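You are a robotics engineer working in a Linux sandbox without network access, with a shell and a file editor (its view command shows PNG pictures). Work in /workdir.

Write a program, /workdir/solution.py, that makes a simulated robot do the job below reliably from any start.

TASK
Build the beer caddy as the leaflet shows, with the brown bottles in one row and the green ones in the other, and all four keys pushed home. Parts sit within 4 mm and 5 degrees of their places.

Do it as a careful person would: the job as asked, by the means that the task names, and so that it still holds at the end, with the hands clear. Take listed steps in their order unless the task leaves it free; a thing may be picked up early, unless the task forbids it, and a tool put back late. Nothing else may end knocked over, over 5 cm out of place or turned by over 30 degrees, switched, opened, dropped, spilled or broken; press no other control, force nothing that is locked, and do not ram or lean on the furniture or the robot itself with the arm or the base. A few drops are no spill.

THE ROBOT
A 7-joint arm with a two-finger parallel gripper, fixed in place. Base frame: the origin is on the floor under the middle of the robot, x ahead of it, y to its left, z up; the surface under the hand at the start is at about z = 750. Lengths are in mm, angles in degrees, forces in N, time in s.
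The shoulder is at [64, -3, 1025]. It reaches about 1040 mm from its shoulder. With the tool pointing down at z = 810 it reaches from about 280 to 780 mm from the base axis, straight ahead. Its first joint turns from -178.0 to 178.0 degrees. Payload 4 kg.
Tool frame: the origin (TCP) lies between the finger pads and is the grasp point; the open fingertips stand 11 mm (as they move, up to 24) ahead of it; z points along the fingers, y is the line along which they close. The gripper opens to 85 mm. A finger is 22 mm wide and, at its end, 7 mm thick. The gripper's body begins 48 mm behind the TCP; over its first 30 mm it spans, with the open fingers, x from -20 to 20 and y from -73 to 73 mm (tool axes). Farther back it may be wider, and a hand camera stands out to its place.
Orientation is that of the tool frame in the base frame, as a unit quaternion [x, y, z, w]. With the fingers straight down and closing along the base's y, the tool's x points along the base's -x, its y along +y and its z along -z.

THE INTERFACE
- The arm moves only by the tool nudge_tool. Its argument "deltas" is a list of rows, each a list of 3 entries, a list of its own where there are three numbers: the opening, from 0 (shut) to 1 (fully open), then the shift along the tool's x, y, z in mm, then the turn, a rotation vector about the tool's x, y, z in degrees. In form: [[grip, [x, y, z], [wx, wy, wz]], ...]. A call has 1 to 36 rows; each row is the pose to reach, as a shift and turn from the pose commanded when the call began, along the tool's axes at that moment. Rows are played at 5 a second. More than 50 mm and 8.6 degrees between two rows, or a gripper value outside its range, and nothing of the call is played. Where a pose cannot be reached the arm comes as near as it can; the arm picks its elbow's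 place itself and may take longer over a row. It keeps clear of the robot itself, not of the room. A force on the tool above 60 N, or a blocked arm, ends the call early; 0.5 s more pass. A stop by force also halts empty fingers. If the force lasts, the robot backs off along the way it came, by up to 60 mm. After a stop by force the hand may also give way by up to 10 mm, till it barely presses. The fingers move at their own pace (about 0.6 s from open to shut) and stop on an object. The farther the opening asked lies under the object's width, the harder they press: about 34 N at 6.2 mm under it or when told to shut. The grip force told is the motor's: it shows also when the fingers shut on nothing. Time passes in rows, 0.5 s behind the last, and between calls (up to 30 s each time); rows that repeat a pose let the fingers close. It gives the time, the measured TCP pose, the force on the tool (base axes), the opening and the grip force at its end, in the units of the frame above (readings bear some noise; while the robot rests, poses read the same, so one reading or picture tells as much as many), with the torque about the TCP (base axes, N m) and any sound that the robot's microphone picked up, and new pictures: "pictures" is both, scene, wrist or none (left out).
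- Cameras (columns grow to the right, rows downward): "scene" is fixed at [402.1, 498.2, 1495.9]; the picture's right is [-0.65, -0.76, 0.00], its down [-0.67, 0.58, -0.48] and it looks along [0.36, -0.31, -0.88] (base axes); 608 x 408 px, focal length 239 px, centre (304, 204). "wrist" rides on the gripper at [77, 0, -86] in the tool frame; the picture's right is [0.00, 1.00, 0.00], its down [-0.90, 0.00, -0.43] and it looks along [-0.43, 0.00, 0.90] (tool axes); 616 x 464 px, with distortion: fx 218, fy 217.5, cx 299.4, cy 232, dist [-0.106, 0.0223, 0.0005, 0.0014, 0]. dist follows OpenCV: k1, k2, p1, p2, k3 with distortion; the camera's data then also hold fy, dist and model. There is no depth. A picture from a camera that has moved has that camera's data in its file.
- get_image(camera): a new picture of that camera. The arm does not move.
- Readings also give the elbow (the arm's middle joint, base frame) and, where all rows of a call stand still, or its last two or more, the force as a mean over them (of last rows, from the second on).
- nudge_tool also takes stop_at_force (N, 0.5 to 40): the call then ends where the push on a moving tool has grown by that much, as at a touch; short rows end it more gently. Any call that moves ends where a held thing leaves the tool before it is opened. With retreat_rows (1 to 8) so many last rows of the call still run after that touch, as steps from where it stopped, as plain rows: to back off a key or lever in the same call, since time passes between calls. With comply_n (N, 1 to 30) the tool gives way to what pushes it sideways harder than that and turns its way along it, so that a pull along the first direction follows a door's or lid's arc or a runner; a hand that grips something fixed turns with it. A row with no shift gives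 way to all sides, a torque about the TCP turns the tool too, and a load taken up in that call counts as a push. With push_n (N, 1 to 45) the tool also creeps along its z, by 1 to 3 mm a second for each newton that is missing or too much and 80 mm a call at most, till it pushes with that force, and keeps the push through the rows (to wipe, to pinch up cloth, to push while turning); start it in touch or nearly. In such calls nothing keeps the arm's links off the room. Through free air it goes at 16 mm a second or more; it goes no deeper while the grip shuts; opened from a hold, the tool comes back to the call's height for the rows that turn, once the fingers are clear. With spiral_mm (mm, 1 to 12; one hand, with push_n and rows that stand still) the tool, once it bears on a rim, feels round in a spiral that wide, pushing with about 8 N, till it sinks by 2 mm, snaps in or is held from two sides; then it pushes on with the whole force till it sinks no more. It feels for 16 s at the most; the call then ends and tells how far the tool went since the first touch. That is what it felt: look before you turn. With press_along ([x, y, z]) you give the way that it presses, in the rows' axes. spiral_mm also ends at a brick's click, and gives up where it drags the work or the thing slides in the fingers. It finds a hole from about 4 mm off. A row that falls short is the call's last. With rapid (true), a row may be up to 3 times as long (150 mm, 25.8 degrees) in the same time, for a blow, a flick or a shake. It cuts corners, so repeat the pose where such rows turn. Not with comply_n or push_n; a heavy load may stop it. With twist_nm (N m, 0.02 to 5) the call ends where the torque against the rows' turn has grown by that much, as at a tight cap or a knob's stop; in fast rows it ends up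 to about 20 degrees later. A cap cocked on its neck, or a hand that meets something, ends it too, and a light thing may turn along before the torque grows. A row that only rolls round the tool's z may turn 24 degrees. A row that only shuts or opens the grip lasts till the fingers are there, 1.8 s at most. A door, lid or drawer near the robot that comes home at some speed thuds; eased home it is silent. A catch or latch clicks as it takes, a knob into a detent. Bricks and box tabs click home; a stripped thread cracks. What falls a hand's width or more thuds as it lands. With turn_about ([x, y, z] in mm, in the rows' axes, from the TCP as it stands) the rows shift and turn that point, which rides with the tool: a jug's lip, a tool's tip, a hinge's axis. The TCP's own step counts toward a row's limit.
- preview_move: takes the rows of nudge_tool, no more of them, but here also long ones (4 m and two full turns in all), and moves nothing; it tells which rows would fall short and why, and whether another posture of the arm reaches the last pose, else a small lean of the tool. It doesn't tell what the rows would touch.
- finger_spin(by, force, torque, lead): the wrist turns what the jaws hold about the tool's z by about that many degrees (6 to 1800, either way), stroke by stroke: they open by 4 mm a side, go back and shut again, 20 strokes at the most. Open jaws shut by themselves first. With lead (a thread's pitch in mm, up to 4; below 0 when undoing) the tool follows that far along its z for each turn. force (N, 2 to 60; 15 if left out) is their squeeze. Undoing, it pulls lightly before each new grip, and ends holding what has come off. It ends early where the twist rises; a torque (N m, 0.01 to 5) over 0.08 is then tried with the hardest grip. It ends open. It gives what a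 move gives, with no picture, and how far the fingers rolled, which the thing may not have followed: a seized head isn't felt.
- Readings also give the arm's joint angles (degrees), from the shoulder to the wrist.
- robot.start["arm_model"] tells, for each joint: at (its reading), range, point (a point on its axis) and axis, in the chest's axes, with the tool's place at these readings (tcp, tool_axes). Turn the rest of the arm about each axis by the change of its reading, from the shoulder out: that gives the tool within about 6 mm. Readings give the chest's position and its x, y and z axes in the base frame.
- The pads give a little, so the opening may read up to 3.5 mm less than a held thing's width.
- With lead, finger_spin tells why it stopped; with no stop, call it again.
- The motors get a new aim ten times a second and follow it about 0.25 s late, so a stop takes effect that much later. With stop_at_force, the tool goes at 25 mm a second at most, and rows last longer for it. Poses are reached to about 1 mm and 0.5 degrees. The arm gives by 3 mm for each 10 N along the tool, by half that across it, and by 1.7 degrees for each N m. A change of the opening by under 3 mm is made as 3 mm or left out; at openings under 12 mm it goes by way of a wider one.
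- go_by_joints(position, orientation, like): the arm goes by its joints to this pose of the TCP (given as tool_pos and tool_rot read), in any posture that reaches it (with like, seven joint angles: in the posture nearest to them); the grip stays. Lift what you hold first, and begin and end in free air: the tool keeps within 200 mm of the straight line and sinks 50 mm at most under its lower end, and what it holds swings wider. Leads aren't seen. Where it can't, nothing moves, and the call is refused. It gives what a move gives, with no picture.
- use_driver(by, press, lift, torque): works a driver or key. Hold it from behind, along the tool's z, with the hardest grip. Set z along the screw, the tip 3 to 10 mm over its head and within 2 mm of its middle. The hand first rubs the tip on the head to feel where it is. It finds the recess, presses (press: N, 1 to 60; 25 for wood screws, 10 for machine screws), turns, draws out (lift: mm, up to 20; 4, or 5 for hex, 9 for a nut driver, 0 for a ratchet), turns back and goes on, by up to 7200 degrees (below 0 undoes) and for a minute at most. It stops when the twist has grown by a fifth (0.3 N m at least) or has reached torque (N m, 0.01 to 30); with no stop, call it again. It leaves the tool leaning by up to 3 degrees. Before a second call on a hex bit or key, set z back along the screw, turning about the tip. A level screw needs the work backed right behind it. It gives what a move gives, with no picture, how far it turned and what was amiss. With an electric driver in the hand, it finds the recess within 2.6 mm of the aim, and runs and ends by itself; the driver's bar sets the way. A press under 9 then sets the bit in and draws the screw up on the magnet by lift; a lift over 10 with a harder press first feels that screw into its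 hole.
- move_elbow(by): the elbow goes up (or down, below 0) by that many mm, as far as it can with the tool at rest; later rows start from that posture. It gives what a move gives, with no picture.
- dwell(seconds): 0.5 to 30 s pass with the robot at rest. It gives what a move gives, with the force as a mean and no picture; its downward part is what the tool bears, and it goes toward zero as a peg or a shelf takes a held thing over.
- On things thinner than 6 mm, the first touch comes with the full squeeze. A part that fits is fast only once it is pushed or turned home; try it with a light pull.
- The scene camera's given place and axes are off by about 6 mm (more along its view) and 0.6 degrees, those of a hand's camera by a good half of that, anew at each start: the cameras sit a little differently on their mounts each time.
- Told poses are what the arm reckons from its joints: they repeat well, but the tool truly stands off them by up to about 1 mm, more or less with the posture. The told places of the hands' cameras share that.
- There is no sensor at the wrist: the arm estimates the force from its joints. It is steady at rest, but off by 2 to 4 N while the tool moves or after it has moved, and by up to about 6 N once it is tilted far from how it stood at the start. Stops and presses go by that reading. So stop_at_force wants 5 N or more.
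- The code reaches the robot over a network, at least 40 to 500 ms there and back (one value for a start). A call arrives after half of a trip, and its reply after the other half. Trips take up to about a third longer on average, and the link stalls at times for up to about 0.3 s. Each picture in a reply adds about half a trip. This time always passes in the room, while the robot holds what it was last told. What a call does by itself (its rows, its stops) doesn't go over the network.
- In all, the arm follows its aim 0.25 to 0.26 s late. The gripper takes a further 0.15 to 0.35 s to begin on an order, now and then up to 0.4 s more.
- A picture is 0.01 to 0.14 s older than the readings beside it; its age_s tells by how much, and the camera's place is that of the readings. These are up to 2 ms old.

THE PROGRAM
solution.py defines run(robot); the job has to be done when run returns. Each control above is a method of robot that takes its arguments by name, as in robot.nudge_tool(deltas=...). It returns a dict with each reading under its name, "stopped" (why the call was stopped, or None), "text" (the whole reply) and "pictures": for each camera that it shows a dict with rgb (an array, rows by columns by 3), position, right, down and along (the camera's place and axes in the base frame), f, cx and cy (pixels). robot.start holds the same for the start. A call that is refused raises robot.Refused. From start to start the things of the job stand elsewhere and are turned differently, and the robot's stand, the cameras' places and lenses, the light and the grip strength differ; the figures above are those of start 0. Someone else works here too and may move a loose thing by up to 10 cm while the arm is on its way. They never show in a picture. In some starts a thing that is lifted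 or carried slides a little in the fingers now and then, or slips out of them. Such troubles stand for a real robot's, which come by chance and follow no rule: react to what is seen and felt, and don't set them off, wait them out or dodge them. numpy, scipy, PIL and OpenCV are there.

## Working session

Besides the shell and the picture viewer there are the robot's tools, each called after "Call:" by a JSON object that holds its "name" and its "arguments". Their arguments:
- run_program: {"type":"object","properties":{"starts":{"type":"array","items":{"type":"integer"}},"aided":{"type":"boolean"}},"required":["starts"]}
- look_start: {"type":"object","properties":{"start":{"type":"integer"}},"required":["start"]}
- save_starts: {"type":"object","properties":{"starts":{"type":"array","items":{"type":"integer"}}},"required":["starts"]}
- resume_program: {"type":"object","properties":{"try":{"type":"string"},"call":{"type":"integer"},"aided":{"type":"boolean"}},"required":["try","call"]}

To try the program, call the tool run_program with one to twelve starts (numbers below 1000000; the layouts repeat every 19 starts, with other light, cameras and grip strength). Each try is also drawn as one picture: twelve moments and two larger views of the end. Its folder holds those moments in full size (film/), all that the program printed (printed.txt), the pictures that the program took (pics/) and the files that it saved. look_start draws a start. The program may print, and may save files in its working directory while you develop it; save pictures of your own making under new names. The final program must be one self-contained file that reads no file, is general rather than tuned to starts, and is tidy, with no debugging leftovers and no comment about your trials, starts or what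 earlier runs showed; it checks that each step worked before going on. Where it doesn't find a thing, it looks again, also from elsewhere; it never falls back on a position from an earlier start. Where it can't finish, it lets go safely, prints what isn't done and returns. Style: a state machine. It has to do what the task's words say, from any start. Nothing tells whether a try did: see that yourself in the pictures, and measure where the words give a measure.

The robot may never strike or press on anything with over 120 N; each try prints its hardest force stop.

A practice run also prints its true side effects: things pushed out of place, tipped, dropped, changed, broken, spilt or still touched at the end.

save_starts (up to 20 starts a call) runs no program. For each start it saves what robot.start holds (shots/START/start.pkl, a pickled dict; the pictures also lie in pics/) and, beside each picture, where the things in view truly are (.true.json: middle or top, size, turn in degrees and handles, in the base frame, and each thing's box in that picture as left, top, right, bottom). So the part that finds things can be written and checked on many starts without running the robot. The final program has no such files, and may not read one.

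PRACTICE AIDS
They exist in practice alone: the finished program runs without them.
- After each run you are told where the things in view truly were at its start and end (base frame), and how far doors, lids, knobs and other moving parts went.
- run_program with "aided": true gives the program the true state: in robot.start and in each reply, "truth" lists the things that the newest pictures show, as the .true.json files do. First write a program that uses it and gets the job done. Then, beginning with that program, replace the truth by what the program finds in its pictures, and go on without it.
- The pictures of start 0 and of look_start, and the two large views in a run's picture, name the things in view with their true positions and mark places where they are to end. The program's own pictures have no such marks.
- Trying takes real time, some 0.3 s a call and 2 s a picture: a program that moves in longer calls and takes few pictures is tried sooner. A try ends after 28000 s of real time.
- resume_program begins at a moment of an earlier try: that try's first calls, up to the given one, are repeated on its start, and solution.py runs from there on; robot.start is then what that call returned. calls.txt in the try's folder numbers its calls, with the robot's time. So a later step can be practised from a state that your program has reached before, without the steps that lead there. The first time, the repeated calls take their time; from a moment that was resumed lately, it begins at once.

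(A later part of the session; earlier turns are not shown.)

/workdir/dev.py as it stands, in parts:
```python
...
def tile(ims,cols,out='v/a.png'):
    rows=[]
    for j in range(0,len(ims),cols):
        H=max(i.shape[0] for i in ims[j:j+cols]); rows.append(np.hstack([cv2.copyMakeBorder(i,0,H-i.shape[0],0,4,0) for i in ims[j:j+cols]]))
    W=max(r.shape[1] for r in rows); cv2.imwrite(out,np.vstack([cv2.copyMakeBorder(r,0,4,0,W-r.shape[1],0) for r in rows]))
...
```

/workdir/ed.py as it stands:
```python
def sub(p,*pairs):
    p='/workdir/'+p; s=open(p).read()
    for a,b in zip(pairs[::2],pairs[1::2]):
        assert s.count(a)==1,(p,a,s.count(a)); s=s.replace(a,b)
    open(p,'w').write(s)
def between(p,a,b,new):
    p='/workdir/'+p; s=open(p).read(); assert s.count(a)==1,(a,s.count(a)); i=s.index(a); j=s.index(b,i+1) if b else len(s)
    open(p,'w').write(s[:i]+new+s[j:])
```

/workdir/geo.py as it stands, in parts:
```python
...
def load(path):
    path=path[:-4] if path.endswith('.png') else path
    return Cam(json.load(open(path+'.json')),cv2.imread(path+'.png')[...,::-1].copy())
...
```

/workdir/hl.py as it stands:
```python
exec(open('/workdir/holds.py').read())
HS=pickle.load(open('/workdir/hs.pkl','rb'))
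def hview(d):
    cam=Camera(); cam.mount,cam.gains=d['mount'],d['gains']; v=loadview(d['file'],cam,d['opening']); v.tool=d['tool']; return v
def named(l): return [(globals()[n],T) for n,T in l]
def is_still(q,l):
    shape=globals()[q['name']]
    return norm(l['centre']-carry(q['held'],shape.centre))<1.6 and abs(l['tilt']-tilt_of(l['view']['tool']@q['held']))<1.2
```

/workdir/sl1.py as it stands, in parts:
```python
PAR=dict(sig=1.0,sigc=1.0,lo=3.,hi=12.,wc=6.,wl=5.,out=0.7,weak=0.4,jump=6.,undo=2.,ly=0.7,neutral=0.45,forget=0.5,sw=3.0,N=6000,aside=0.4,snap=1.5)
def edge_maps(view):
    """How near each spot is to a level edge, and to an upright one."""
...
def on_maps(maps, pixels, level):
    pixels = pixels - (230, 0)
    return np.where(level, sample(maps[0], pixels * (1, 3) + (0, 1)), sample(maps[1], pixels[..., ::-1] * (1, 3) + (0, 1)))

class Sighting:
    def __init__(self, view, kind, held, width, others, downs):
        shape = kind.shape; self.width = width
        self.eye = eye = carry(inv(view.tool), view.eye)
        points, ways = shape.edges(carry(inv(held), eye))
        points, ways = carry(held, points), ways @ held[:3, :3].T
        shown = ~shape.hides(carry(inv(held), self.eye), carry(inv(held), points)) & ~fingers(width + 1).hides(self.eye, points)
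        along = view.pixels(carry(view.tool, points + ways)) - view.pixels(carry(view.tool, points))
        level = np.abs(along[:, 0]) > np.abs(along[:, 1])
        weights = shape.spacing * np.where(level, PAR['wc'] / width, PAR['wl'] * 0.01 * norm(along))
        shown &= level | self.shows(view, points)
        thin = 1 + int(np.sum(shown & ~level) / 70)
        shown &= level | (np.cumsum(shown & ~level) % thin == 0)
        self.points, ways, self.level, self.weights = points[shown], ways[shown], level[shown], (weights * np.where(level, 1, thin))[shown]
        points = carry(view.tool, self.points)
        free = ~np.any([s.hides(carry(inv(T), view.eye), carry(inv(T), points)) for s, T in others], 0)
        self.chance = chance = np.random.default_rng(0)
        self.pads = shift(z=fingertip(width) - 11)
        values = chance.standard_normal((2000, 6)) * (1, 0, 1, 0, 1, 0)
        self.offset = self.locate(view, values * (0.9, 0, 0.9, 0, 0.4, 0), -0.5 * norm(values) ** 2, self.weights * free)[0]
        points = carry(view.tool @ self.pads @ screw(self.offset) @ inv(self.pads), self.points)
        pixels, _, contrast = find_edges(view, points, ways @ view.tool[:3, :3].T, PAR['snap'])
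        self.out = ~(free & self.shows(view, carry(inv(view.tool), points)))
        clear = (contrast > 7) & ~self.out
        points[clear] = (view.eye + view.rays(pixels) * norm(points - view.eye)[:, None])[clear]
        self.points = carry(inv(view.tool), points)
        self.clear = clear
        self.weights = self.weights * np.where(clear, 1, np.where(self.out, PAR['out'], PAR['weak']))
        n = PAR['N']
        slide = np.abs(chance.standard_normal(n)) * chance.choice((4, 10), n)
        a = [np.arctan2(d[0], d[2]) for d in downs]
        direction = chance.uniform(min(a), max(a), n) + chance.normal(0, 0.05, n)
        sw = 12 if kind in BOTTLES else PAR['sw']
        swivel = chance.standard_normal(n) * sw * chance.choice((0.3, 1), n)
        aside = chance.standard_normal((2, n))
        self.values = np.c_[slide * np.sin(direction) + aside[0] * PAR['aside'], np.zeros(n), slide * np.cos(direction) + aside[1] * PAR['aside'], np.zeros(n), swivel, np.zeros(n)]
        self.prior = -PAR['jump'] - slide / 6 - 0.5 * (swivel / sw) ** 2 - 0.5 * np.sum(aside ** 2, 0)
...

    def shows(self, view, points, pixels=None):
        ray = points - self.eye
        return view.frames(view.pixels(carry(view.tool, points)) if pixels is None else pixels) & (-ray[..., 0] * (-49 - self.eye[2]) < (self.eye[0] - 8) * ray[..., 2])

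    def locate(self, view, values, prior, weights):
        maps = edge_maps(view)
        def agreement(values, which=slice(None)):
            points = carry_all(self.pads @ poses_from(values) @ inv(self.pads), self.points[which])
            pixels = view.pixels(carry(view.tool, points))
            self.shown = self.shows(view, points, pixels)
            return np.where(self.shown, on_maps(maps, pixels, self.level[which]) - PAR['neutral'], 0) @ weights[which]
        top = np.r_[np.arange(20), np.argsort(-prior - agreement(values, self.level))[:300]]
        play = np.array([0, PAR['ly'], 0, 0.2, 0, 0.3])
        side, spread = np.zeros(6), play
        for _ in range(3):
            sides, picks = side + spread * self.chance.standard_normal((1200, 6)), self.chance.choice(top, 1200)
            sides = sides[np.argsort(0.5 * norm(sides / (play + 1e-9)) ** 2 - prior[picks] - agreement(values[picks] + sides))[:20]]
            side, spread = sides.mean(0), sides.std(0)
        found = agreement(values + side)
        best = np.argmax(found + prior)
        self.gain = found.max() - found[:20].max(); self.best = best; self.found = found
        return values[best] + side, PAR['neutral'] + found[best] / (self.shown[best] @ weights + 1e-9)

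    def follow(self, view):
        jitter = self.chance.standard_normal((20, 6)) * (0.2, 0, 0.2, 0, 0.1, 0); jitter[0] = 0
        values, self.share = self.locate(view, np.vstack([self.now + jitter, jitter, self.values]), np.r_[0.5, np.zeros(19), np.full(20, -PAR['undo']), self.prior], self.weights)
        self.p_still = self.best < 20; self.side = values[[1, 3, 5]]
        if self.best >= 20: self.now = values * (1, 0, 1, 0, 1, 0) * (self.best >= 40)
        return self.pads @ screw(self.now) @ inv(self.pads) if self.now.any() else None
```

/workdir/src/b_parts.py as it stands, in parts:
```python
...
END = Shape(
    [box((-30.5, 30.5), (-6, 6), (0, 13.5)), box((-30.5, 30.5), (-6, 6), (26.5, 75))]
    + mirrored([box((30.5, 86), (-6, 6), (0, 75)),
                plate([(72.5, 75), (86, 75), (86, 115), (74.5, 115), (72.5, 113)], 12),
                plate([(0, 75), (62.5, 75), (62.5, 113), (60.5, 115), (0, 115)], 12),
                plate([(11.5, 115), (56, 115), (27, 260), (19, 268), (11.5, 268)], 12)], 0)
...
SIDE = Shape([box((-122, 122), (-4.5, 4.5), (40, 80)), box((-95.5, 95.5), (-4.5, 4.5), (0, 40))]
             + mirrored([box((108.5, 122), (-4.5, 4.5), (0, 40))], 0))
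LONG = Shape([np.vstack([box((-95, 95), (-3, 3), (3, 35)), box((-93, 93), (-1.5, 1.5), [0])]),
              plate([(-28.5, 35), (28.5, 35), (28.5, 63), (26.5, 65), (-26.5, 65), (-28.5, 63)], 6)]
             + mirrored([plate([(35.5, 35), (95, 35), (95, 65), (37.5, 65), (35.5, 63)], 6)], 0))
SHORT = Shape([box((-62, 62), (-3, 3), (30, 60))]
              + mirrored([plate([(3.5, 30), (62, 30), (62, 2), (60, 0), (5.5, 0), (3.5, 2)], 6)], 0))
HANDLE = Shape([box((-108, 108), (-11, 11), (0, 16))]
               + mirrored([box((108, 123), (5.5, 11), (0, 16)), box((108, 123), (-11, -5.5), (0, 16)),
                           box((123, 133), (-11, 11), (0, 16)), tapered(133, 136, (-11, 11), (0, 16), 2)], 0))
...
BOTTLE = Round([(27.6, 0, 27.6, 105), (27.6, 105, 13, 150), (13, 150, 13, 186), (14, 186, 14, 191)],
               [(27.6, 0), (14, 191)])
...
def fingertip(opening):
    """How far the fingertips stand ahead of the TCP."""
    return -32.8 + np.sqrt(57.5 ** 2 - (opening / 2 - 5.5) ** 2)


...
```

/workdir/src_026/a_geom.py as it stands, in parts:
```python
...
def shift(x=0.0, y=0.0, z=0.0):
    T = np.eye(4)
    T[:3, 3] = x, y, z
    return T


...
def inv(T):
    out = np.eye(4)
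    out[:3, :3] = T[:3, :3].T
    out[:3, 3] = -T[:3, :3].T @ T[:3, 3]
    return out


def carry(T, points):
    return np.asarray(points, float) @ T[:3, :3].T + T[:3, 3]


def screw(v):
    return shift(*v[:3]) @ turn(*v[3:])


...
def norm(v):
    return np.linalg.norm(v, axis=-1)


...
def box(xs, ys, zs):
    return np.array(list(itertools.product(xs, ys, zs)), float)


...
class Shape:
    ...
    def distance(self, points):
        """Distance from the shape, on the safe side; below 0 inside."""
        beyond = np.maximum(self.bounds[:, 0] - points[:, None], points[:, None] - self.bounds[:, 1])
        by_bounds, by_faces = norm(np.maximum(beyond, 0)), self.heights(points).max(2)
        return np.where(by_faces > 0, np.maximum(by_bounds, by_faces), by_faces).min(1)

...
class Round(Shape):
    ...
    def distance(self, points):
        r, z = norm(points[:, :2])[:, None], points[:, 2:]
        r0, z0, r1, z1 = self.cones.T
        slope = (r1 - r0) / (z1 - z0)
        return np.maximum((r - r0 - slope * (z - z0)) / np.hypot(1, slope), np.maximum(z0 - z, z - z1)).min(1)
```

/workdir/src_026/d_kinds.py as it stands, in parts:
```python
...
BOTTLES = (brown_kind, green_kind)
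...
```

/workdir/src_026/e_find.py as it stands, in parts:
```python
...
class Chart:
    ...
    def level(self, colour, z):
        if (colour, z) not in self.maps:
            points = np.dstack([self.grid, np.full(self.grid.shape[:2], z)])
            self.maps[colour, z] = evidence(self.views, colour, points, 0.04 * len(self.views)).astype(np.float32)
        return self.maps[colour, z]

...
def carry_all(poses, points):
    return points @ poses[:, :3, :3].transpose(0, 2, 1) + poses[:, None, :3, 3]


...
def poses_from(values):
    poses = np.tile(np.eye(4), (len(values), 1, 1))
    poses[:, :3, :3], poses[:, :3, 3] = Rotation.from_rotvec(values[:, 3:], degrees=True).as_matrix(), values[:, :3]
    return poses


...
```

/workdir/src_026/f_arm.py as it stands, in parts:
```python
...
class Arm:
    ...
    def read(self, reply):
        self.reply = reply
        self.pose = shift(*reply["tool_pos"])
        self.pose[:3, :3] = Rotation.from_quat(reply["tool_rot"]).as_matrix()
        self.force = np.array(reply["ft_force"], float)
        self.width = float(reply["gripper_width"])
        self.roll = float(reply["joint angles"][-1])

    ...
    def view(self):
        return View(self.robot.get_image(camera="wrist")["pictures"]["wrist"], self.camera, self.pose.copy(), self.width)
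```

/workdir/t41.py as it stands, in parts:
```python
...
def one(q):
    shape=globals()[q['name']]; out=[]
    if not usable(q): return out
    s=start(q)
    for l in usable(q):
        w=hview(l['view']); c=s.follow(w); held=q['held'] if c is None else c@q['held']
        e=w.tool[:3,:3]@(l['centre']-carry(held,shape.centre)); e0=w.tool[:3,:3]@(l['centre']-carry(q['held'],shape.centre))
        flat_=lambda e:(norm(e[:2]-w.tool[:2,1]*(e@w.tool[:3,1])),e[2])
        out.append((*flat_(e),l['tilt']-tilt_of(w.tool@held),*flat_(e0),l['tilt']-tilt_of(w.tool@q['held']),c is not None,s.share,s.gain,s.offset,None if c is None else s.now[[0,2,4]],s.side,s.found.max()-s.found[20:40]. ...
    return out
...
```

View /workdir/v/a.png

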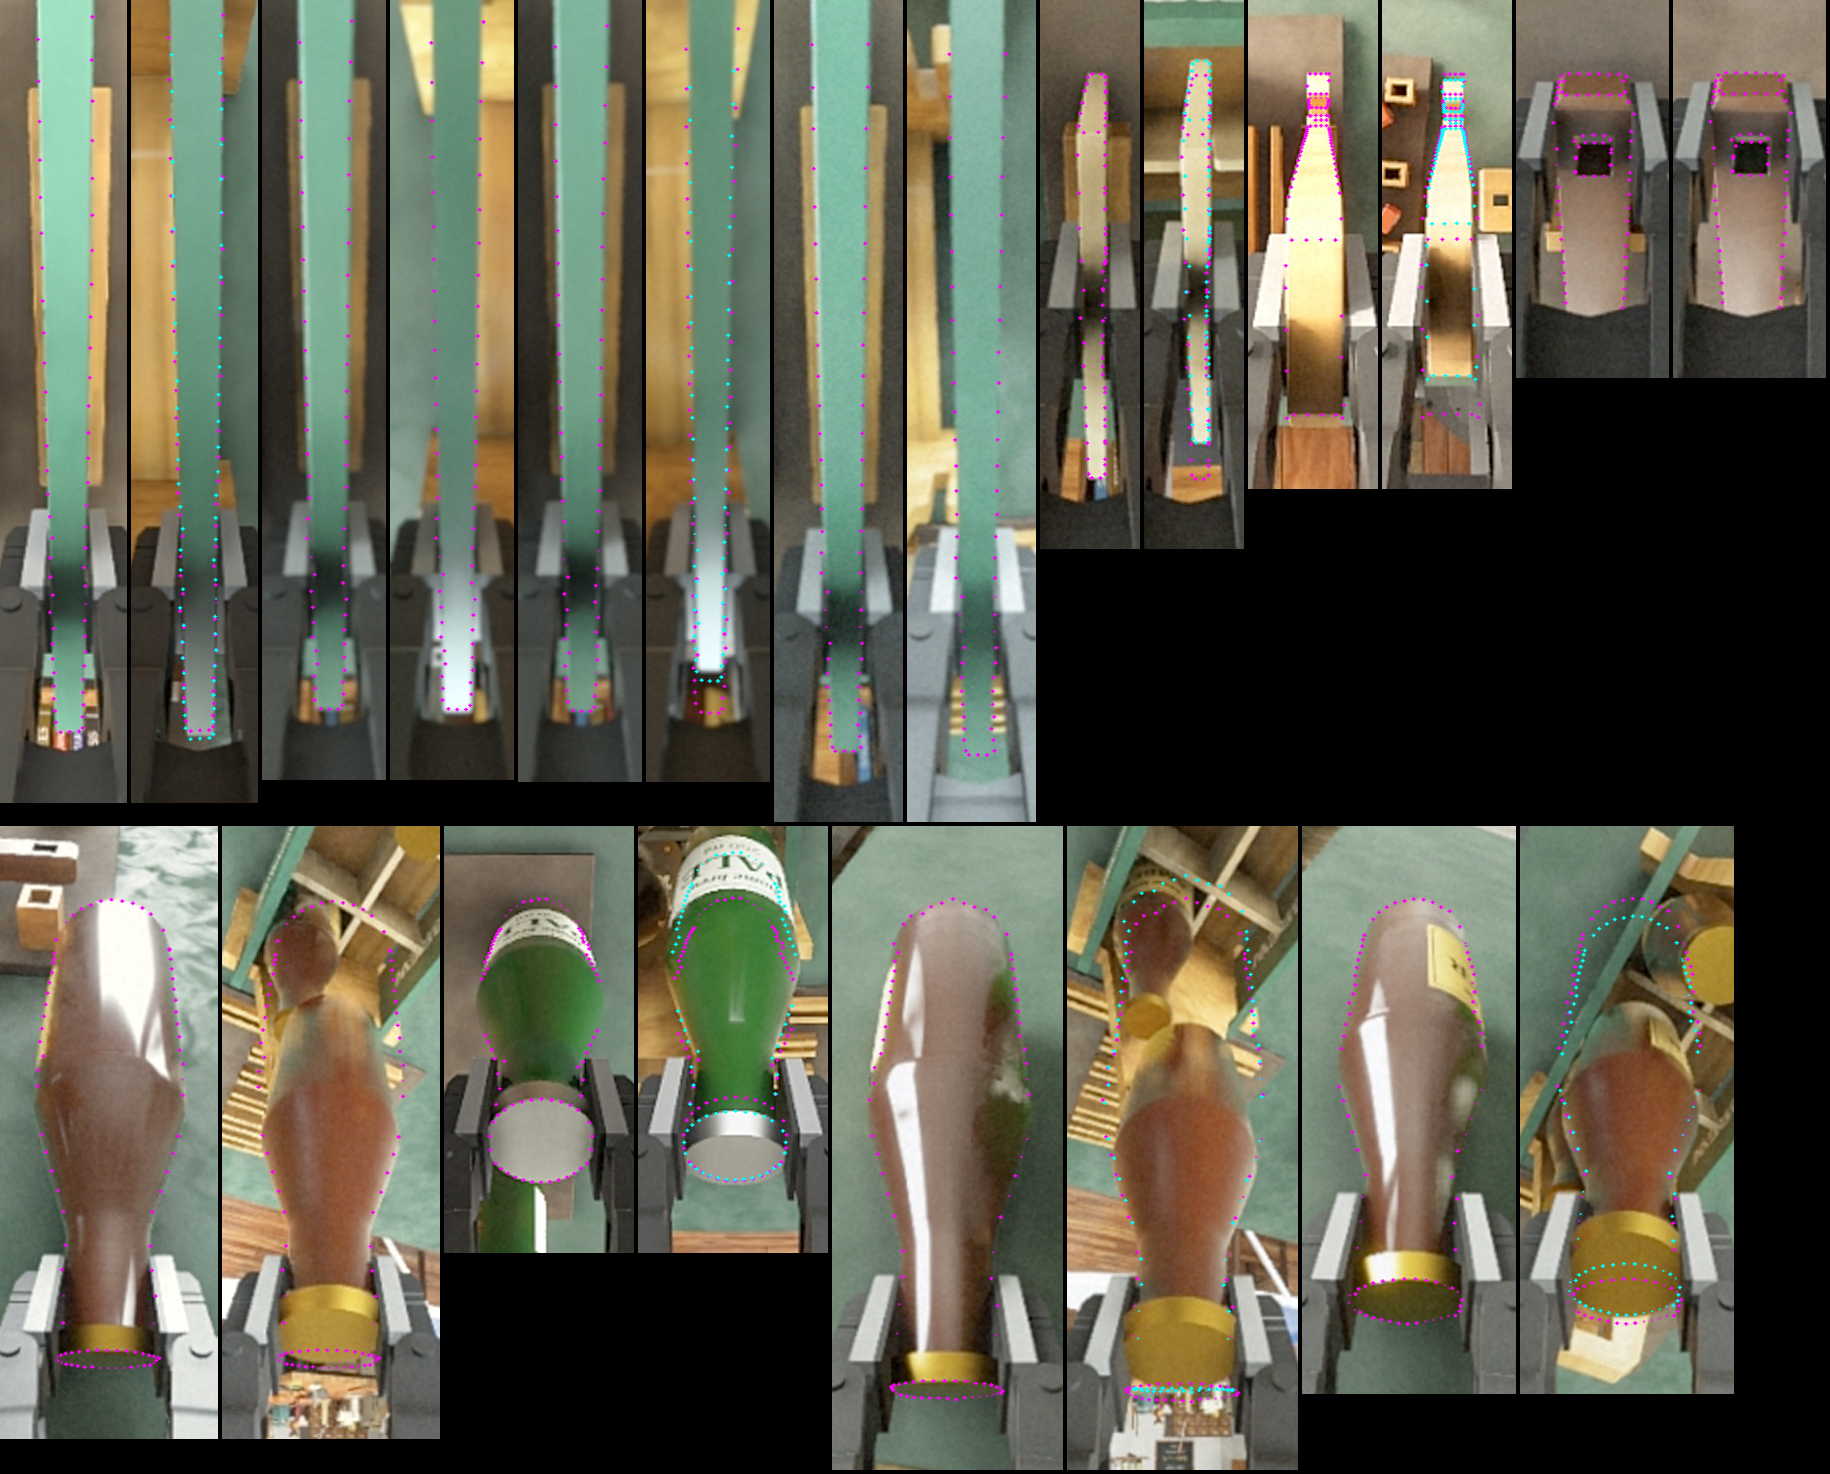

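```bash
cd /workdir && cat > t43.py <<'E'
import pickle,numpy as np
np.set_printoptions(precision=1,suppress=True,linewidth=200)
R=pickle.load(open('t41.pkl','rb'))
for n in 'KEY SIDE SHORT LONG END HANDLE BOTTLE'.split():
    rs=[(t,r) for t,m,r in R if m==n and r]
    if not rs: continue
    still=[(t,r) for t,r in rs if r[-1][3]<1.7 and abs(r[-1][4])<1.7 and abs(r[-1][5])<1.1]
    g=np.array([x[12] for t,r in still for x in r]); sh=np.array([x[7] for t,r in still for x in r])
    print(n,len(still),'still: gain pct',np.percentile(g,[50,75,90,97,100]),'share',np.round(np.percentile(sh,[0,3,50]),2).tolist(),'side sd',np.round(np.array([x[11] for t,r in still for x in r]).std(0),2).tolist(),'offset',np.round(np.mean([r[0][9] for t,r in still],0)[[0,1,2,4]],2).tolist(),np.round(np.std([r[0][9] for t,r in still],0)[[0,1,2,4]],2).tolist())
    print('  flagged still:',' '.join('%s%s'%(t,r[-1][10]) for t,r in still if r[-1][6] and np.abs(r[-1][10]).max()>1.5))
    print('  moved:',' '.join('%s%s/%.0f'%(np.array(r[-1][3:6]),r[-1][10],r[-1][12]) for t,r in rs if (t,r) not in still and (r[-1][3]>2.3 or abs(r[-1][4])>2.6 or abs(r[-1][5])>1.8))[:1100])
E
sed -i 's/if (t,r) not in still and/if/' t43.py; python3 t43.py
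```

```text
KEY 130 still: gain pct [ 0.9  2.5  5.6  9.8 15. ] share [0.42, 0.57, 0.8] side sd [0.36, 0.03, 0.04] offset [-0.42, -0.04, 0.35, 0.01] [0.45, 0.31, 0.41, 0.15]
  flagged still: 018.4[36][ 1.4  2.4 -1.6] 025.21[195][-0.3  2.8  2.1] 025.27[144][-3.3  1.9  0.3] 026.19[39][ 0.1  1.8 -0.2] 026.22[174][ 1.1  0.5 -1.6] 026.29[188][0.2 1.4 1.9] 026.31[61][-0.7  3.2 -1.2]
  moved: [ 2.3  0.6 -0.2]None/1 [ 1.1 -2.9 -0.4][-0.   3.3  1.1]/12 [ 0.5 -3.4  0.8]None/2 [  3.5 -14.7  -5.1]None/4 [ 1.1 -0.1  1.8]None/2 [ 1.  -1.9 -3.3][1.  1.6 1.8]/14 [1.1 0.7 2. ]None/1 [ 0.  -4.6 -0.5][-0.4  4.7 -1.3]/12 [ 0.7 -3.   0. ][0.5 1.  1.5]/7 [ 1.3 -2.8 -0.6][1.  2.4 1.7]/13 [ 1.1 -2.8 -1.3][-2.1  5.1 -0.2]/10 [1.2 0.9 1.8]None/1 [ 2.1 -2.7 -0.9][0.7 1.3 0.8]/9 [ 2.4 -0.4  3. ][-0.2  4.1  1.1]/11 [ 1.7 -4.2 -0.9][ 2.3  4.5 -0.9]/12 [ 0.1 -0.1  1.9]None/0 [ 0.  -0.9 -2.4]None/2 [ 2.7 -4.   2.7][-1.4  1.1 -4.3]/9
SIDE 52 still: gain pct [0.7 1.4 2.  3.5 4.6] share [0.61, 0.65, 0.81] side sd [0.67, 0.03, 0.1] offset [-0.23, -0.15, 0.19, -0.2] [0.37, 0.55, 0.28, 0.18]
  flagged still: 
  moved: [ 0.8 -3.5  1.6][-0.1  0.6 -4. ]/9 [ 3.2 -2.7  1.9]None/0 [  2.4 -14.5   2.4][-1.1 14.2 -0.5]/21 [  1.3 -10.4  -0.2]None/3 [  2.2 -10.6  -0.1]None/1 [  0.2 -13.6   1.9]None/0 [  0.  -10.2  -0.9]None/3 [ 0.4 -4.5  3. ]None/3
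SHORT 50 still: gain pct [ 0.3  1.1  2.4  4.9 12. ] share [0.7, 0.72, 0.9] side sd [0.26, 0.03, 0.08] offset [-0.26, -0.25, 0.19, -0.14] [0.29, 0.59, 0.21, 0.13]
  flagged still: 018.1[80][-0.5  0.4  2. ]
  moved: [ 0.7 -3.  -1.7][-0.1  2.7  2.4]/13 [ 1.5 -3.8 -2.3][-0.1  2.2  3.9]/15 [ 0.4 -2.6 -0.6][-0.1  0.1  3.6]/14 [ 2.5 -6.2 -5.5][1.4 9.3 2.6]/16 [  5.6 -16.8   0.1][ 1.6 18.9 -0.5]/15
LONG 26 still: gain pct [ 2.9  6.5 10.8 12.3 16.1] share [0.63, 0.68, 0.8] side sd [0.75, 0.04, 0.08] offset [0.01, -0.15, -0.22, -0.27] [0.58, 0.59, 0.83, 0.4]
  flagged still: 019.20[68][ 0.3 -0.2 -1.9]
  moved: [ 0.3 -3.7 -0.8][ 0.7  2.7 -4.1]/25 [ 0.2 -3.  -0.2][ 0.   2.3 -1.8]/11 [ 0.6 -4.4  1.1][0.6 6.4 1.2]/16
END 44 still: gain pct [ 0.5  3.6 12.  17.  22.2] share [0.63, 0.71, 0.83] side sd [0.4, 0.08, 0.08] offset [-0.66, -0.13, -0.18, 0.14] [0.42, 0.52, 0.39, 0.15]
  flagged still: 
  moved: [ 1.  -2.8 -0.4][ 0.2  4.1 -0.3]/10 [ 5.6 -8.  -3.5][-1.2  8.7 -3.5]/28 [ 2.9 -0.6 -1.2][-0.3  0.6 -1.4]/19 [ 1.1 -3.1 -0.8][-0.5  0.4  0.9]/10 [ 4.3 -0.9 -2.2][-0.1  1.  -2.5]/23 [ 2.5 -0.1  0.2][0.  0.2 0.6]/8 [ 7.5 -5.7 -5.2][-0.1  4.  -5.3]/17 [ 6.7 -5.2 -3.6][-0.7  3.5 -3.7]/26 [  4.1 -10.1  -1.5][-1.2  7.   3.1]/22 [ 3.2 -0.6 -1.6][ 0.   1.1 -1.8]/25 [ 2.5 -0.4 -0.1][-0.  -0.3 -1.4]/27 [ 4.7 -3.3 -1.4][ 0.2  0.5 -2.3]/26 [ 3.6 -9.  -1.9][-0.1  8.  -1.9]/35 [ 2.1 -7.6  0.7][ 0.3  6.  -1. ]/21 [ 1.2 -4.1 -0.7][-2.   3.9  0.8]/10 [  1.5 -24.   -0.6][-5.3 14.4 -0.5]/24 [ 1.5 -4.2  0.8][-1.8  4.1  0.2]/7 [ 5.5 -3.  -2.6][-0.3  3.2 -2.8]/22
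HANDLE 49 still: gain pct [ 0.7  3.1  7.2 11.9 15.2] share [0.55, 0.61, 0.81] side sd [0.47, 0.04, 0.09] offset [-0.18, -0.08, 0.52, -0.09] [0.28, 0.55, 0.48, 0.14]
  flagged still: 
  moved: [ 0.3 -8.7 -3.9][-0.5 -0.1  3.5]/11 [ 1.1 -6.3 -0.7]None/3 [ 0.9 -8.2 -1.8]None/4 [ 1.1 -7.2 -1.4]None/2 [ 0.4 -8.9 -4. ]None/4 [ 0.1 -8.2 -1.3]None/3 [ 0.4 -6.2 -0.7]None/2 [ 0.1 -5.8 -0.8]None/2
BOTTLE 70 still: gain pct [ 0.4  1.6  4.2  9.7 12.1] share [0.6, 0.65, 0.8] side sd [0.4, 0.05, 0.05] offset [-0.02, 0.02, -0.11, -0.14] [0.27, 0.46, 0.25, 0.15]
  flagged still: 018.2[108][ 0.5  1.5 -0.1] 018.2[134][ 0.3  0.5 -2.4]
  moved: [ 1.5 -4.1 -0.8][0.2 4.2 0.7]/16 [ 2.7 -0.7 -1.2]None/5 [0.9 3.  0.8]None/0 [20.8 -0.5 16.6]None/8 [ 2.9 -3.6 -1.4][ 0.4  4.4 -2.7]/10 [2.8 0.7 0.9]None/3 [ 1.  -6.3  0.7][-0.3  6.5 -0.4]/17 [11.6 -1.6 -7.5][-0.4  0.4 -9.9]/10 [ 3.2  0.1 -2.4][ 0.3  0.7 -2. ]/4 [21.1  0.2  1.9][-0.1  0.8  9.4]/12 [ 0.4 -4.9 -0.2][0.1 5.2 0.1]/11 [  1.1 -16.7  -0.4][ 0.3 15.6  0.2]/14 [ 6.4 -1.2 -4.8][ 0.1  1.5 -4.2]/14 [25.1  1.6 21.6][-7.9  9.3  7.2]/10 [ 24.9  -6.9 -20.2][-0.1  3.6 -2.9]/13 [ 2.5 -0.9  0.2]None/2 [ 5.4 -0.2 -2.9][ 0.3  0.4 -4.2]/14 [ 3.5 -3.9 -1. ][1.  3.4 1.5]/20 [ 2.2  2.2 -1.9]None/0 [ 3.1 -1.3  0.1]None/2
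```

```bash
cd /workdir && python3 - <<'E'
exec(open('ed.py').read())
between('sl1.py',"        n = PAR['N']","    def shows",'''        self.kind, self.downs = kind, [np.arctan2(downs[0][0], downs[0][2])]
        self.now = np.zeros(6)

    def slides(self, n):
        chance = self.chance
        scale = chance.choice((0.5, 2, 4, 4, 12), n)
        slide = np.abs(chance.standard_normal(n)) * scale
        direction = chance.uniform(min(self.downs), max(self.downs), n) + chance.normal(0, 0.07, n)
        swivel = chance.standard_normal(n) * np.minimum(scale, 3) * (chance.choice((1, 4), n) if self.kind in BOTTLES else 1)
        aside = chance.normal(0, PAR['aside'], (2, n))
        values = np.c_[slide * np.sin(direction) + aside[0], np.zeros(n), slide * np.cos(direction) + aside[1], np.zeros(n), swivel, np.zeros(n)]
        return values, -PAR['jump'] * np.log1p(norm(values) ** 2 / 0.3) - 0.5 * np.sum((aside / PAR['aside']) ** 2, 0)

''')
between('sl1.py',"    def follow",None,'''    def follow(self, view):
        self.downs.append(np.arctan2(-view.tool[2, 0], -view.tool[2, 2]))
        values, prior = self.slides(PAR['N']); values[:20] *= 0; prior[:20] = 0
        start = np.arange(len(values)) % 2
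        values, self.share = self.locate(view, values + self.now * start[:, None], prior - PAR['undo'] * (1 - start), self.weights)
        self.side = values[[1, 3, 5]]; self.p_still = 0
        self.now = values * (1, 0, 1, 0, 1, 0)
        return self.pads @ screw(self.now) @ inv(self.pads) if norm(self.now) > 1.2 else None
''')
sub('sl1.py','jump=6.','jump=1.7','N=6000','N=10000','sig=1.0','sig=0.75','wl=5.','wl=7.',"self.pads = shift(z=fingertip(width) - 11)",'''pads = box(np.arange(-10.5, 11), (width / 2 - 0.5, 0.5 - width / 2), fingertip(width) - np.arange(0.5, 38))
        gaps = shape.distance(carry(inv(held), pads))
        self.pads = shift(*pads[gaps < max(gaps.min(), -0.4) + 0.3].mean(0) * (1, 0, 1))''',
'top = np.r_[np.arange(20), np.argsort(-prior - agreement(values, self.level))[:300]]','top = np.argsort(-prior - agreement(values, self.level))[:1500]',
'self.chance.choice(top, 1200)','self.chance.choice(top[:400], 1200)',
'''        found = agreement(values + side)
        best = np.argmax(found + prior)
        self.gain = found.max() - found[:20].max(); self.best = best; self.found = found
''','''        top = np.r_[0, 1, top]; values, prior = values[top], prior[top]
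        found = agreement(values + side)
        best = np.argmax(found + prior)
        self.gain = found.max() - found[1]; self.best = best; self.found = found
''','values = chance.standard_normal((2000, 6))','values = chance.standard_normal((1500, 6))')
sub('t41.py','s.found.max()-s.found[20:40].max()','s.found.max()-s.found[0]')
E
export OMP_NUM_THREADS=1 OPENBLAS_NUM_THREADS=1; timeout 570 python3 t41.py sl1.py v | grep -v "018.[24].1[5-9]\|026.19.1[0-9][0-9]"; python3 t43.py | grep -v moved
```

```text
KEY 175 bad 2 bad if ignored 6 flagged 31 rms [1.05, 1.34, 0.83] low share 1
    019.22[7] [  3.5 -14.7  -5.1] true [  3.5 -14.7  -5.1] [0, 0, 0] sh 0.25 gain 1.8 None
    026.22[154] [0.5 0.9 3.9] true [ 2.4 -0.4  3. ] [1, 1, 1] sh 0.77 gain 1.4 [0.8 2.3 0.9]
SIDE 63 bad 8 bad if ignored 7 flagged 3 rms [1.07, 3.59, 0.58] low share 0
    019.20[61] [ 2.6  1.5 -1.3] true [ 0.8 -3.5  1.6] [1, 1, 1] sh 0.85 gain 3.3 [-0.1  1.2 -3.6]
    025.19[67] [ 3.2 -2.7  1.9] true [ 3.2 -2.7  1.9] [0, 0] sh 0.71 gain 0.2 None
    026.19[68] [  1.1 -15.9  -0.1] true [  2.4 -14.5   2.4] [1, 1, 1] sh 0.46 gain 3.7 [0.2 1.3 2.5]
    026.22[66] [ 0.4 -4.5  3. ] true [ 0.4 -4.5  3. ] [0, 0, 0] sh 0.70 gain 2.2 None
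SHORT 58 bad 1 bad if ignored 2 flagged 9 rms [0.78, 1.37, 1.06] low share 0
    026.20[87] [  2.1 -10.   -7.6] true [  5.6 -16.8   0.1] [1, 1, 1] sh 0.60 gain 3.1 [-0.4  4.9  7.7]
LONG 29 bad 0 bad if ignored 1 flagged 7 rms [0.87, 0.62, 0.5] low share 0
END 68 bad 1 bad if ignored 14 flagged 16 rms [0.98, 3.01, 0.48] low share 0
    026.31[22] [  1.5 -24.   -0.6] true [  1.5 -24.   -0.6] [0, 0, 0] sh 0.55 gain 5.7 None
HANDLE 59 bad 6 bad if ignored 8 flagged 7 rms [0.76, 2.14, 0.66] low share 0
BOTTLE 98 bad 8 bad if ignored 17 flagged 16 rms [4.84, 0.89, 3.47] low share 1
    018.2[128] [20.8 -0.5 16.6] true [20.8 -0.5 16.6] [0] sh 0.42 gain 0.3 None
    018.2[134] [ 2.8  1.7 -0.5] true [ 0.6 -0.1  0.1] [1, 1, 1] sh 0.70 gain 1.5 [ 0.4  1.9 -2.4]
    018.4[110] [2.8 0.7 0.9] true [2.8 0.7 0.9] [0, 0] sh 0.64 gain 3.1 None
    019.20[106] [11.6 -1.6 -7.5] true [11.6 -1.6 -7.5] [0, 0] sh 0.41 gain 8.4 None
    019.23[156] [21.1  0.2  1.9] true [21.1  0.2  1.9] [0, 0, 0] sh 0.36 gain 7.7 None
    025.21[131] [25.1  1.6 21.6] true [25.1  1.6 21.6] [0, 0, 0] sh 0.46 gain 4.5 None
    025.21[146] [ 23.7  -3.9 -18.9] true [ 24.9  -6.9 -20.2] [1, 1, 1] sh 0.32 gain 4.2 [ 0.9  2.2 -1.3]
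    026.26[6] [ 3.1 -1.3  0.1] true [ 3.1 -1.3  0.1] [0, 0, 0] sh 0.74 gain 6.6 None
295 s
KEY 130 still: gain pct [ 2.4  5.5  8.8 12.6 16.9] share [0.5, 0.61, 0.79] side sd [0.48, 0.02, 0.03] offset [-0.44, -0.02, 0.4, 0.02] [0.46, 0.36, 0.39, 0.16]
  flagged still: 018.4[36][ 1.3  1.9 -1.3] 025.21[188][-0.2 -0.4  3.1] 025.21[195][0.2 2.2 1.7] 025.27[144][-2.7  1.3 -0.4] 026.19[39][ 0.5  1.6 -0.2] 026.31[61][-0.3  2.2 -1.4]
SIDE 52 still: gain pct [2.3 3.7 4.9 6.3 8.3] share [0.59, 0.6, 0.78] side sd [0.7, 0.03, 0.11] offset [-0.44, -0.16, 0.43, -0.29] [0.58, 0.57, 0.42, 0.28]
  flagged still: 018.4[65][ 0.6  1.9 -1.2]
SHORT 50 still: gain pct [ 1.6  3.1  5.   8.1 13.9] share [0.7, 0.72, 0.9] side sd [0.27, 0.03, 0.09] offset [-0.27, -0.26, 0.24, -0.14] [0.28, 0.61, 0.26, 0.12]
  flagged still: 018.1[80][-0.5  0.5  2.4]
LONG 26 still: gain pct [ 8.1 12.9 18.1 24.5 25.2] share [0.68, 0.71, 0.81] side sd [0.78, 0.04, 0.09] offset [-0.01, -0.16, -0.16, -0.29] [0.54, 0.61, 0.71, 0.41]
  flagged still: 019.20[68][ 0.2 -0.3 -1.9]
END 44 still: gain pct [ 3.  10.9 20.5 22.6 25.7] share [0.71, 0.76, 0.83] side sd [0.44, 0.13, 0.08] offset [-0.72, -0.13, -0.12, 0.15] [0.38, 0.55, 0.39, 0.13]
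  flagged still: 
HANDLE 49 still: gain pct [ 3.6  8.4 14.6 17.5 23.2] share [0.62, 0.65, 0.8] side sd [0.48, 0.04, 0.09] offset [-0.24, -0.1, 0.6, -0.09] [0.32, 0.57, 0.6, 0.13]
  flagged still: 
BOTTLE 70 still: gain pct [ 3.2  7.5 11.8 14.7 17.7] share [0.63, 0.67, 0.78] side sd [0.43, 0.06, 0.04] offset [-0.04, 0.04, -0.05, -0.12] [0.26, 0.46, 0.28, 0.14]
  flagged still: 018.2[134][ 0.4  1.9 -2.4]
```

```bash
cd /workdir && python3 - <<'E'
exec(open('ed.py').read())
between('sl1.py',"    def slides","    def shows","")
between('sl1.py',"    def locate",None,'''    def locate(self, view, values, cost, weights):
        maps = edge_maps(view)
        def agreement(values, which=slice(None)):
            points = carry_all(self.pads @ poses_from(values) @ inv(self.pads), self.points[which])
            pixels = view.pixels(carry(view.tool, points))
            self.shown = self.shows(view, points, pixels)
            return np.where(self.shown, on_maps(maps, pixels, self.level[which]) - PAR['neutral'], 0) @ weights[which]
        play = np.array([PAR['ly'], 0.2, 0.3])
        values = values[np.argsort(cost(values) - agreement(values, self.level))[:400]]
        merits = np.full(len(values), -np.inf)
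        for keep, scale in ((400, 1), (200, 0.5), (100, 0.4), (40, 0.3), (1, 0.15)):
            tried = values[self.chance.integers(len(values), size=1200)]
            if scale == 1: first = values
            elif scale == 0.5: tried = first[self.chance.integers(len(first), size=1200)]
            tried[:, 1::2] = values[self.chance.integers(20, size=1200), 1::2]
            tried += scale * self.chance.standard_normal((1200, 6)) * (0.5, play[0], 0.7, 0.2, 0.4, 0.3)
            values, merits = np.vstack([values, tried]), np.r_[merits, agreement(tried) - cost(tried) - 0.5 * norm(tried[:, 1::2] / play) ** 2]
            best = np.argsort(-merits)[:keep]
            values, merits = values[best], merits[best]
        self.found = found = agreement(np.array([values[0] * (0, 1, 0, 1, 0, 1), values[0]]))
        self.gain = found[1] - found[0]
        return values[0], PAR['neutral'] + found[1] / (self.shown[1] @ weights + 1e-9)

    def follow(self, view):
        self.downs.append(np.arctan2(-view.tool[2, 0], -view.tool[2, 2]))
        low, high = min(self.downs), max(self.downs)
        loose = 3 if self.kind in BOTTLES else 1

        def cost(values):
            x, z, swivel = values[:, ::2].T
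            off = np.arctan2(x, z) - np.clip(np.arctan2(x, z), low, high)
            aside = np.hypot(x, z) * np.sin(np.minimum(np.abs(off), np.pi / 2))
            return PAR['jump'] * np.log1p((x * x + z * z + (swivel / loose) ** 2) / 0.3) + 0.5 * (aside / (PAR['aside'] + 0.07 * np.hypot(x, z))) ** 2 + 0.5 * (swivel / 5 / loose) ** 2

        slide, swivel, way = box(np.arange(0, 26, 0.6), np.linspace(-8, 8, 41 * loose) * loose, np.linspace(low, high, 1 + int((high - low) / 0.2))).T
        values = np.zeros((len(slide), 6))
        values[:, ::2] = np.c_[slide * np.sin(way), slide * np.cos(way), swivel]
        values, self.share = self.locate(view, np.vstack([values, np.tile(self.now, (30, 1))]), lambda values: np.minimum(cost(values - self.now), cost(values) + PAR['undo']), self.weights)
        self.side = values[[1, 3, 5]]; self.p_still = 0
        self.now = values * (1, 0, 1, 0, 1, 0)
        return self.pads @ screw(self.now) @ inv(self.pads) if norm(self.now) > 1.2 else None
''')
sub('sl1.py',"values * (0.9, 0, 0.9, 0, 0.4, 0), -0.5 * norm(values) ** 2,","values * (0.9, 0, 0.9, 0, 0.4, 0), lambda values: 0.5 * norm(values[:, ::2] / (0.9, 0.9, 0.4)) ** 2,")
E
export OMP_NUM_THREADS=1 OPENBLAS_NUM_THREADS=1; timeout 570 python3 t41.py sl1.py v | grep -v "018.[24].1[5-9]\|026.19.1[0-9][0-9]"; python3 t43.py | grep flagged
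```

```text
KEY 175 bad 2 bad if ignored 6 flagged 30 rms [1.05, 1.33, 0.79] low share 1
    019.22[7] [  3.5 -14.7  -5.1] true [  3.5 -14.7  -5.1] [0, 0, 0] sh 0.25 gain -0.4 None
    026.22[154] [0.3 0.6 2.9] true [ 2.4 -0.4  3. ] [1, 1, 1] sh 0.75 gain 12.3 [ 0.6  2.2 -0.2]
SIDE 63 bad 5 bad if ignored 7 flagged 7 rms [1.05, 2.33, 0.77] low share 0
    019.20[61] [ 3.   2.2 -1.5] true [ 0.8 -3.5  1.6] [1, 1, 1] sh 0.84 gain 13.5 [-0.3  1.6 -3.9]
    025.19[67] [ 3.2 -2.7  1.9] true [ 3.2 -2.7  1.9] [0, 0] sh 0.71 gain 1.9 None
SHORT 58 bad 1 bad if ignored 2 flagged 9 rms [0.88, 0.48, 0.7] low share 0
    026.20[87] [3.6 2.1 4.6] true [  5.6 -16.8   0.1] [1, 1, 1] sh 0.74 gain 14.9 [ 0.  20.6 -4.5]
LONG 29 bad 0 bad if ignored 1 flagged 7 rms [0.81, 0.64, 0.61] low share 0
END 68 bad 0 bad if ignored 14 flagged 19 rms [0.94, 0.69, 0.48] low share 0
HANDLE 59 bad 6 bad if ignored 8 flagged 8 rms [0.76, 2.17, 0.66] low share 0
BOTTLE 98 bad 9 bad if ignored 17 flagged 22 rms [3.99, 0.81, 3.11] low share 0
    018.2[128] [13.4 -2.2  8.1] true [20.8 -0.5 16.6] [1] sh 0.67 gain 15.7 [-17.5  11.9   8.5]
    018.2[134] [ 2.8  1.3 -0.6] true [ 0.6 -0.1  0.1] [1, 1, 1] sh 0.73 gain 12.8 [ 0.6  1.4 -2.5]
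    018.4[110] [2.8 0.7 0.9] true [2.8 0.7 0.9] [0, 0] sh 0.67 gain 3.1 None
    019.20[106] [ 8.5  1.5 -3.4] true [11.6 -1.6 -7.5] [1, 1] sh 0.57 gain 7.3 [  0.4   2.4 -12.8]
    019.23[156] [2.6 0.4 6.1] true [21.1  0.2  1.9] [1, 1, 1] sh 0.53 gain 11.5 [-1.  -0.4 12. ]
    025.21[131] [30.1  1.5 24.4] true [25.1  1.6 21.6] [0, 1, 1] sh 0.55 gain 9.6 [-0.3 -0.1  3.2]
    025.21[146] [ 17.3  -1.4 -14.6] true [ 24.9  -6.9 -20.2] [1, 1, 1] sh 0.37 gain 8.8 [ 1.2  2.7 -5.6]
    025.34[78] [ 2.8  1.7 -0.5] true [ 5.4 -0.2 -2.9] [1, 1, 1] sh 0.68 gain 16.0 [ 0.8  1.6 -5.4]
    026.26[6] [ 3.1 -1.3  0.1] true [ 3.1 -1.3  0.1] [0, 0, 0] sh 0.76 gain 8.6 None
230 s
  flagged still: 018.4[36][ 1.   2.3 -1.1] 025.21[188][-0.1 -0.6  3. ] 025.21[195][0.4 1.9 1.2] 025.27[144][-2.5  0.7  0.2] 026.31[61][ 0.2  1.6 -1. ]
  flagged still: 018.4[65][ 0.1  2.4 -1.5]
  flagged still: 018.1[80][-0.5  0.4  2.4]
  flagged still: 026.30[83][ 1.5 -0.1 -2.5]
  flagged still: 
  flagged still: 025.19[146][-1.6 -0.1  0. ]
  flagged still: 018.2[134][ 0.6  1.4 -2.5]
```

```bash
cd /workdir && export OMP_NUM_THREADS=1 OPENBLAS_NUM_THREADS=1; for r in "[(27.6,0),(27.6,105),(14,191),(14,186)]" "[(27.6,0),(14,191),(14,186)]"; do sed "s/shape = kind.shape; self.width = width/shape = Round(BOTTLE.cones, $r) if kind in BOTTLES else kind.shape; self.width = width/" sl1.py > sl2.py; timeout 570 python3 t41.py sl2.py v BOTTLE; done; python3 t41.py sl1.py v BOTTLE wl=12 wc=5 sig=1
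```

```text
BOTTLE 98 bad 6 bad if ignored 17 flagged 23 rms [3.21, 0.98, 2.57] low share 0
    018.2[128] [10.6 -1.7  8.7] true [20.8 -0.5 16.6] [1] sh 0.60 gain 16.2 [-18.8  13.1   7.9]
    018.4[110] [2.8 0.7 0.9] true [2.8 0.7 0.9] [0, 0] sh 0.60 gain 3.5 None
    019.23[156] [2.5 0.1 6.2] true [21.1  0.2  1.9] [1, 1, 1] sh 0.44 gain 12.8 [-0.7 -0.7 11.8]
    025.21[131] [28.1  2.7 22.4] true [25.1  1.6 21.6] [1, 1, 1] sh 0.47 gain 13.9 [-4.5  5.   5.9]
    025.21[146] [ 4.   5.7 -2.6] true [ 24.9  -6.9 -20.2] [1, 1, 1] sh 0.45 gain 16.7 [ -0.6   7.  -17.6]
    026.26[6] [ 3.1 -1.3  0.1] true [ 3.1 -1.3  0.1] [0, 0, 0] sh 0.65 gain 8.4 None
63 s
BOTTLE 98 bad 9 bad if ignored 17 flagged 22 rms [4.3, 0.97, 2.32] low share 0
    018.2[128] [13.3 -2.   8.2] true [20.8 -0.5 16.6] [1] sh 0.64 gain 17.9 [-17.5  11.9   8.4]
    018.2[134] [ 2.8  1.3 -0.6] true [ 0.6 -0.1  0.1] [1, 1, 1] sh 0.69 gain 13.0 [ 0.7  1.4 -2.5]
    018.4[110] [2.8 0.7 0.9] true [2.8 0.7 0.9] [0, 0] sh 0.58 gain 3.5 None
    019.20[106] [ 9.7 -0.8 -6. ] true [11.6 -1.6 -7.5] [0, 1] sh 0.47 gain 4.0 [ 0.4  0.5 -1.5]
    019.23[156] [3.5 0.2 2.7] true [21.1  0.2  1.9] [1, 1, 1] sh 0.48 gain 12.8 [-0.4 -0.2 15.4]
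    025.21[131] [37.7  2.4 19.7] true [25.1  1.6 21.6] [0, 1, 1] sh 0.49 gain 10.6 [-0.4  1.7  8.6]
    025.21[146] [ 3.9  5.5 -2.6] true [ 24.9  -6.9 -20.2] [1, 1, 1] sh 0.48 gain 17.1 [ -0.6   6.9 -17.5]
    026.21[118] [2.7 0.4 0.6] true [ 2.2  0.5 -1. ] [1, 1, 1] sh 0.47 gain 14.4 [-0.1 -0.2 -2.4]
    026.26[6] [ 3.1 -1.3  0.1] true [ 3.1 -1.3  0.1] [0, 0, 0] sh 0.68 gain 8.5 None
50 s
BOTTLE 98 bad 7 bad if ignored 17 flagged 22 rms [3.77, 0.81, 3.04] low share 0
    018.2[128] [20.8 -0.5 16.6] true [20.8 -0.5 16.6] [0] sh 0.49 gain 0.1 None
    018.4[110] [2.8 0.7 0.9] true [2.8 0.7 0.9] [0, 0] sh 0.68 gain 2.1 None
    019.20[106] [2.7 2.  0. ] true [11.6 -1.6 -7.5] [1, 1] sh 0.57 gain 8.9 [ 0.5  2.7 -9.4]
    019.23[156] [ 3.5 -0.1  2.7] true [21.1  0.2  1.9] [1, 1, 1] sh 0.59 gain 14.3 [-0.4 -0.4 15.4]
    025.21[131] [29.   1.5 24. ] true [25.1  1.6 21.6] [0, 1, 1] sh 0.58 gain 7.9 [-0.4 -0.1  2.5]
    025.21[146] [ 1.8  3.  -4.6] true [ 24.9  -6.9 -20.2] [1, 1, 1] sh 0.56 gain 18.3 [  1.8   4.4 -15.5]
    026.26[6] [ 3.1 -1.3  0.1] true [ 3.1 -1.3  0.1] [0, 0, 0] sh 0.75 gain 8.6 None
52 s
```

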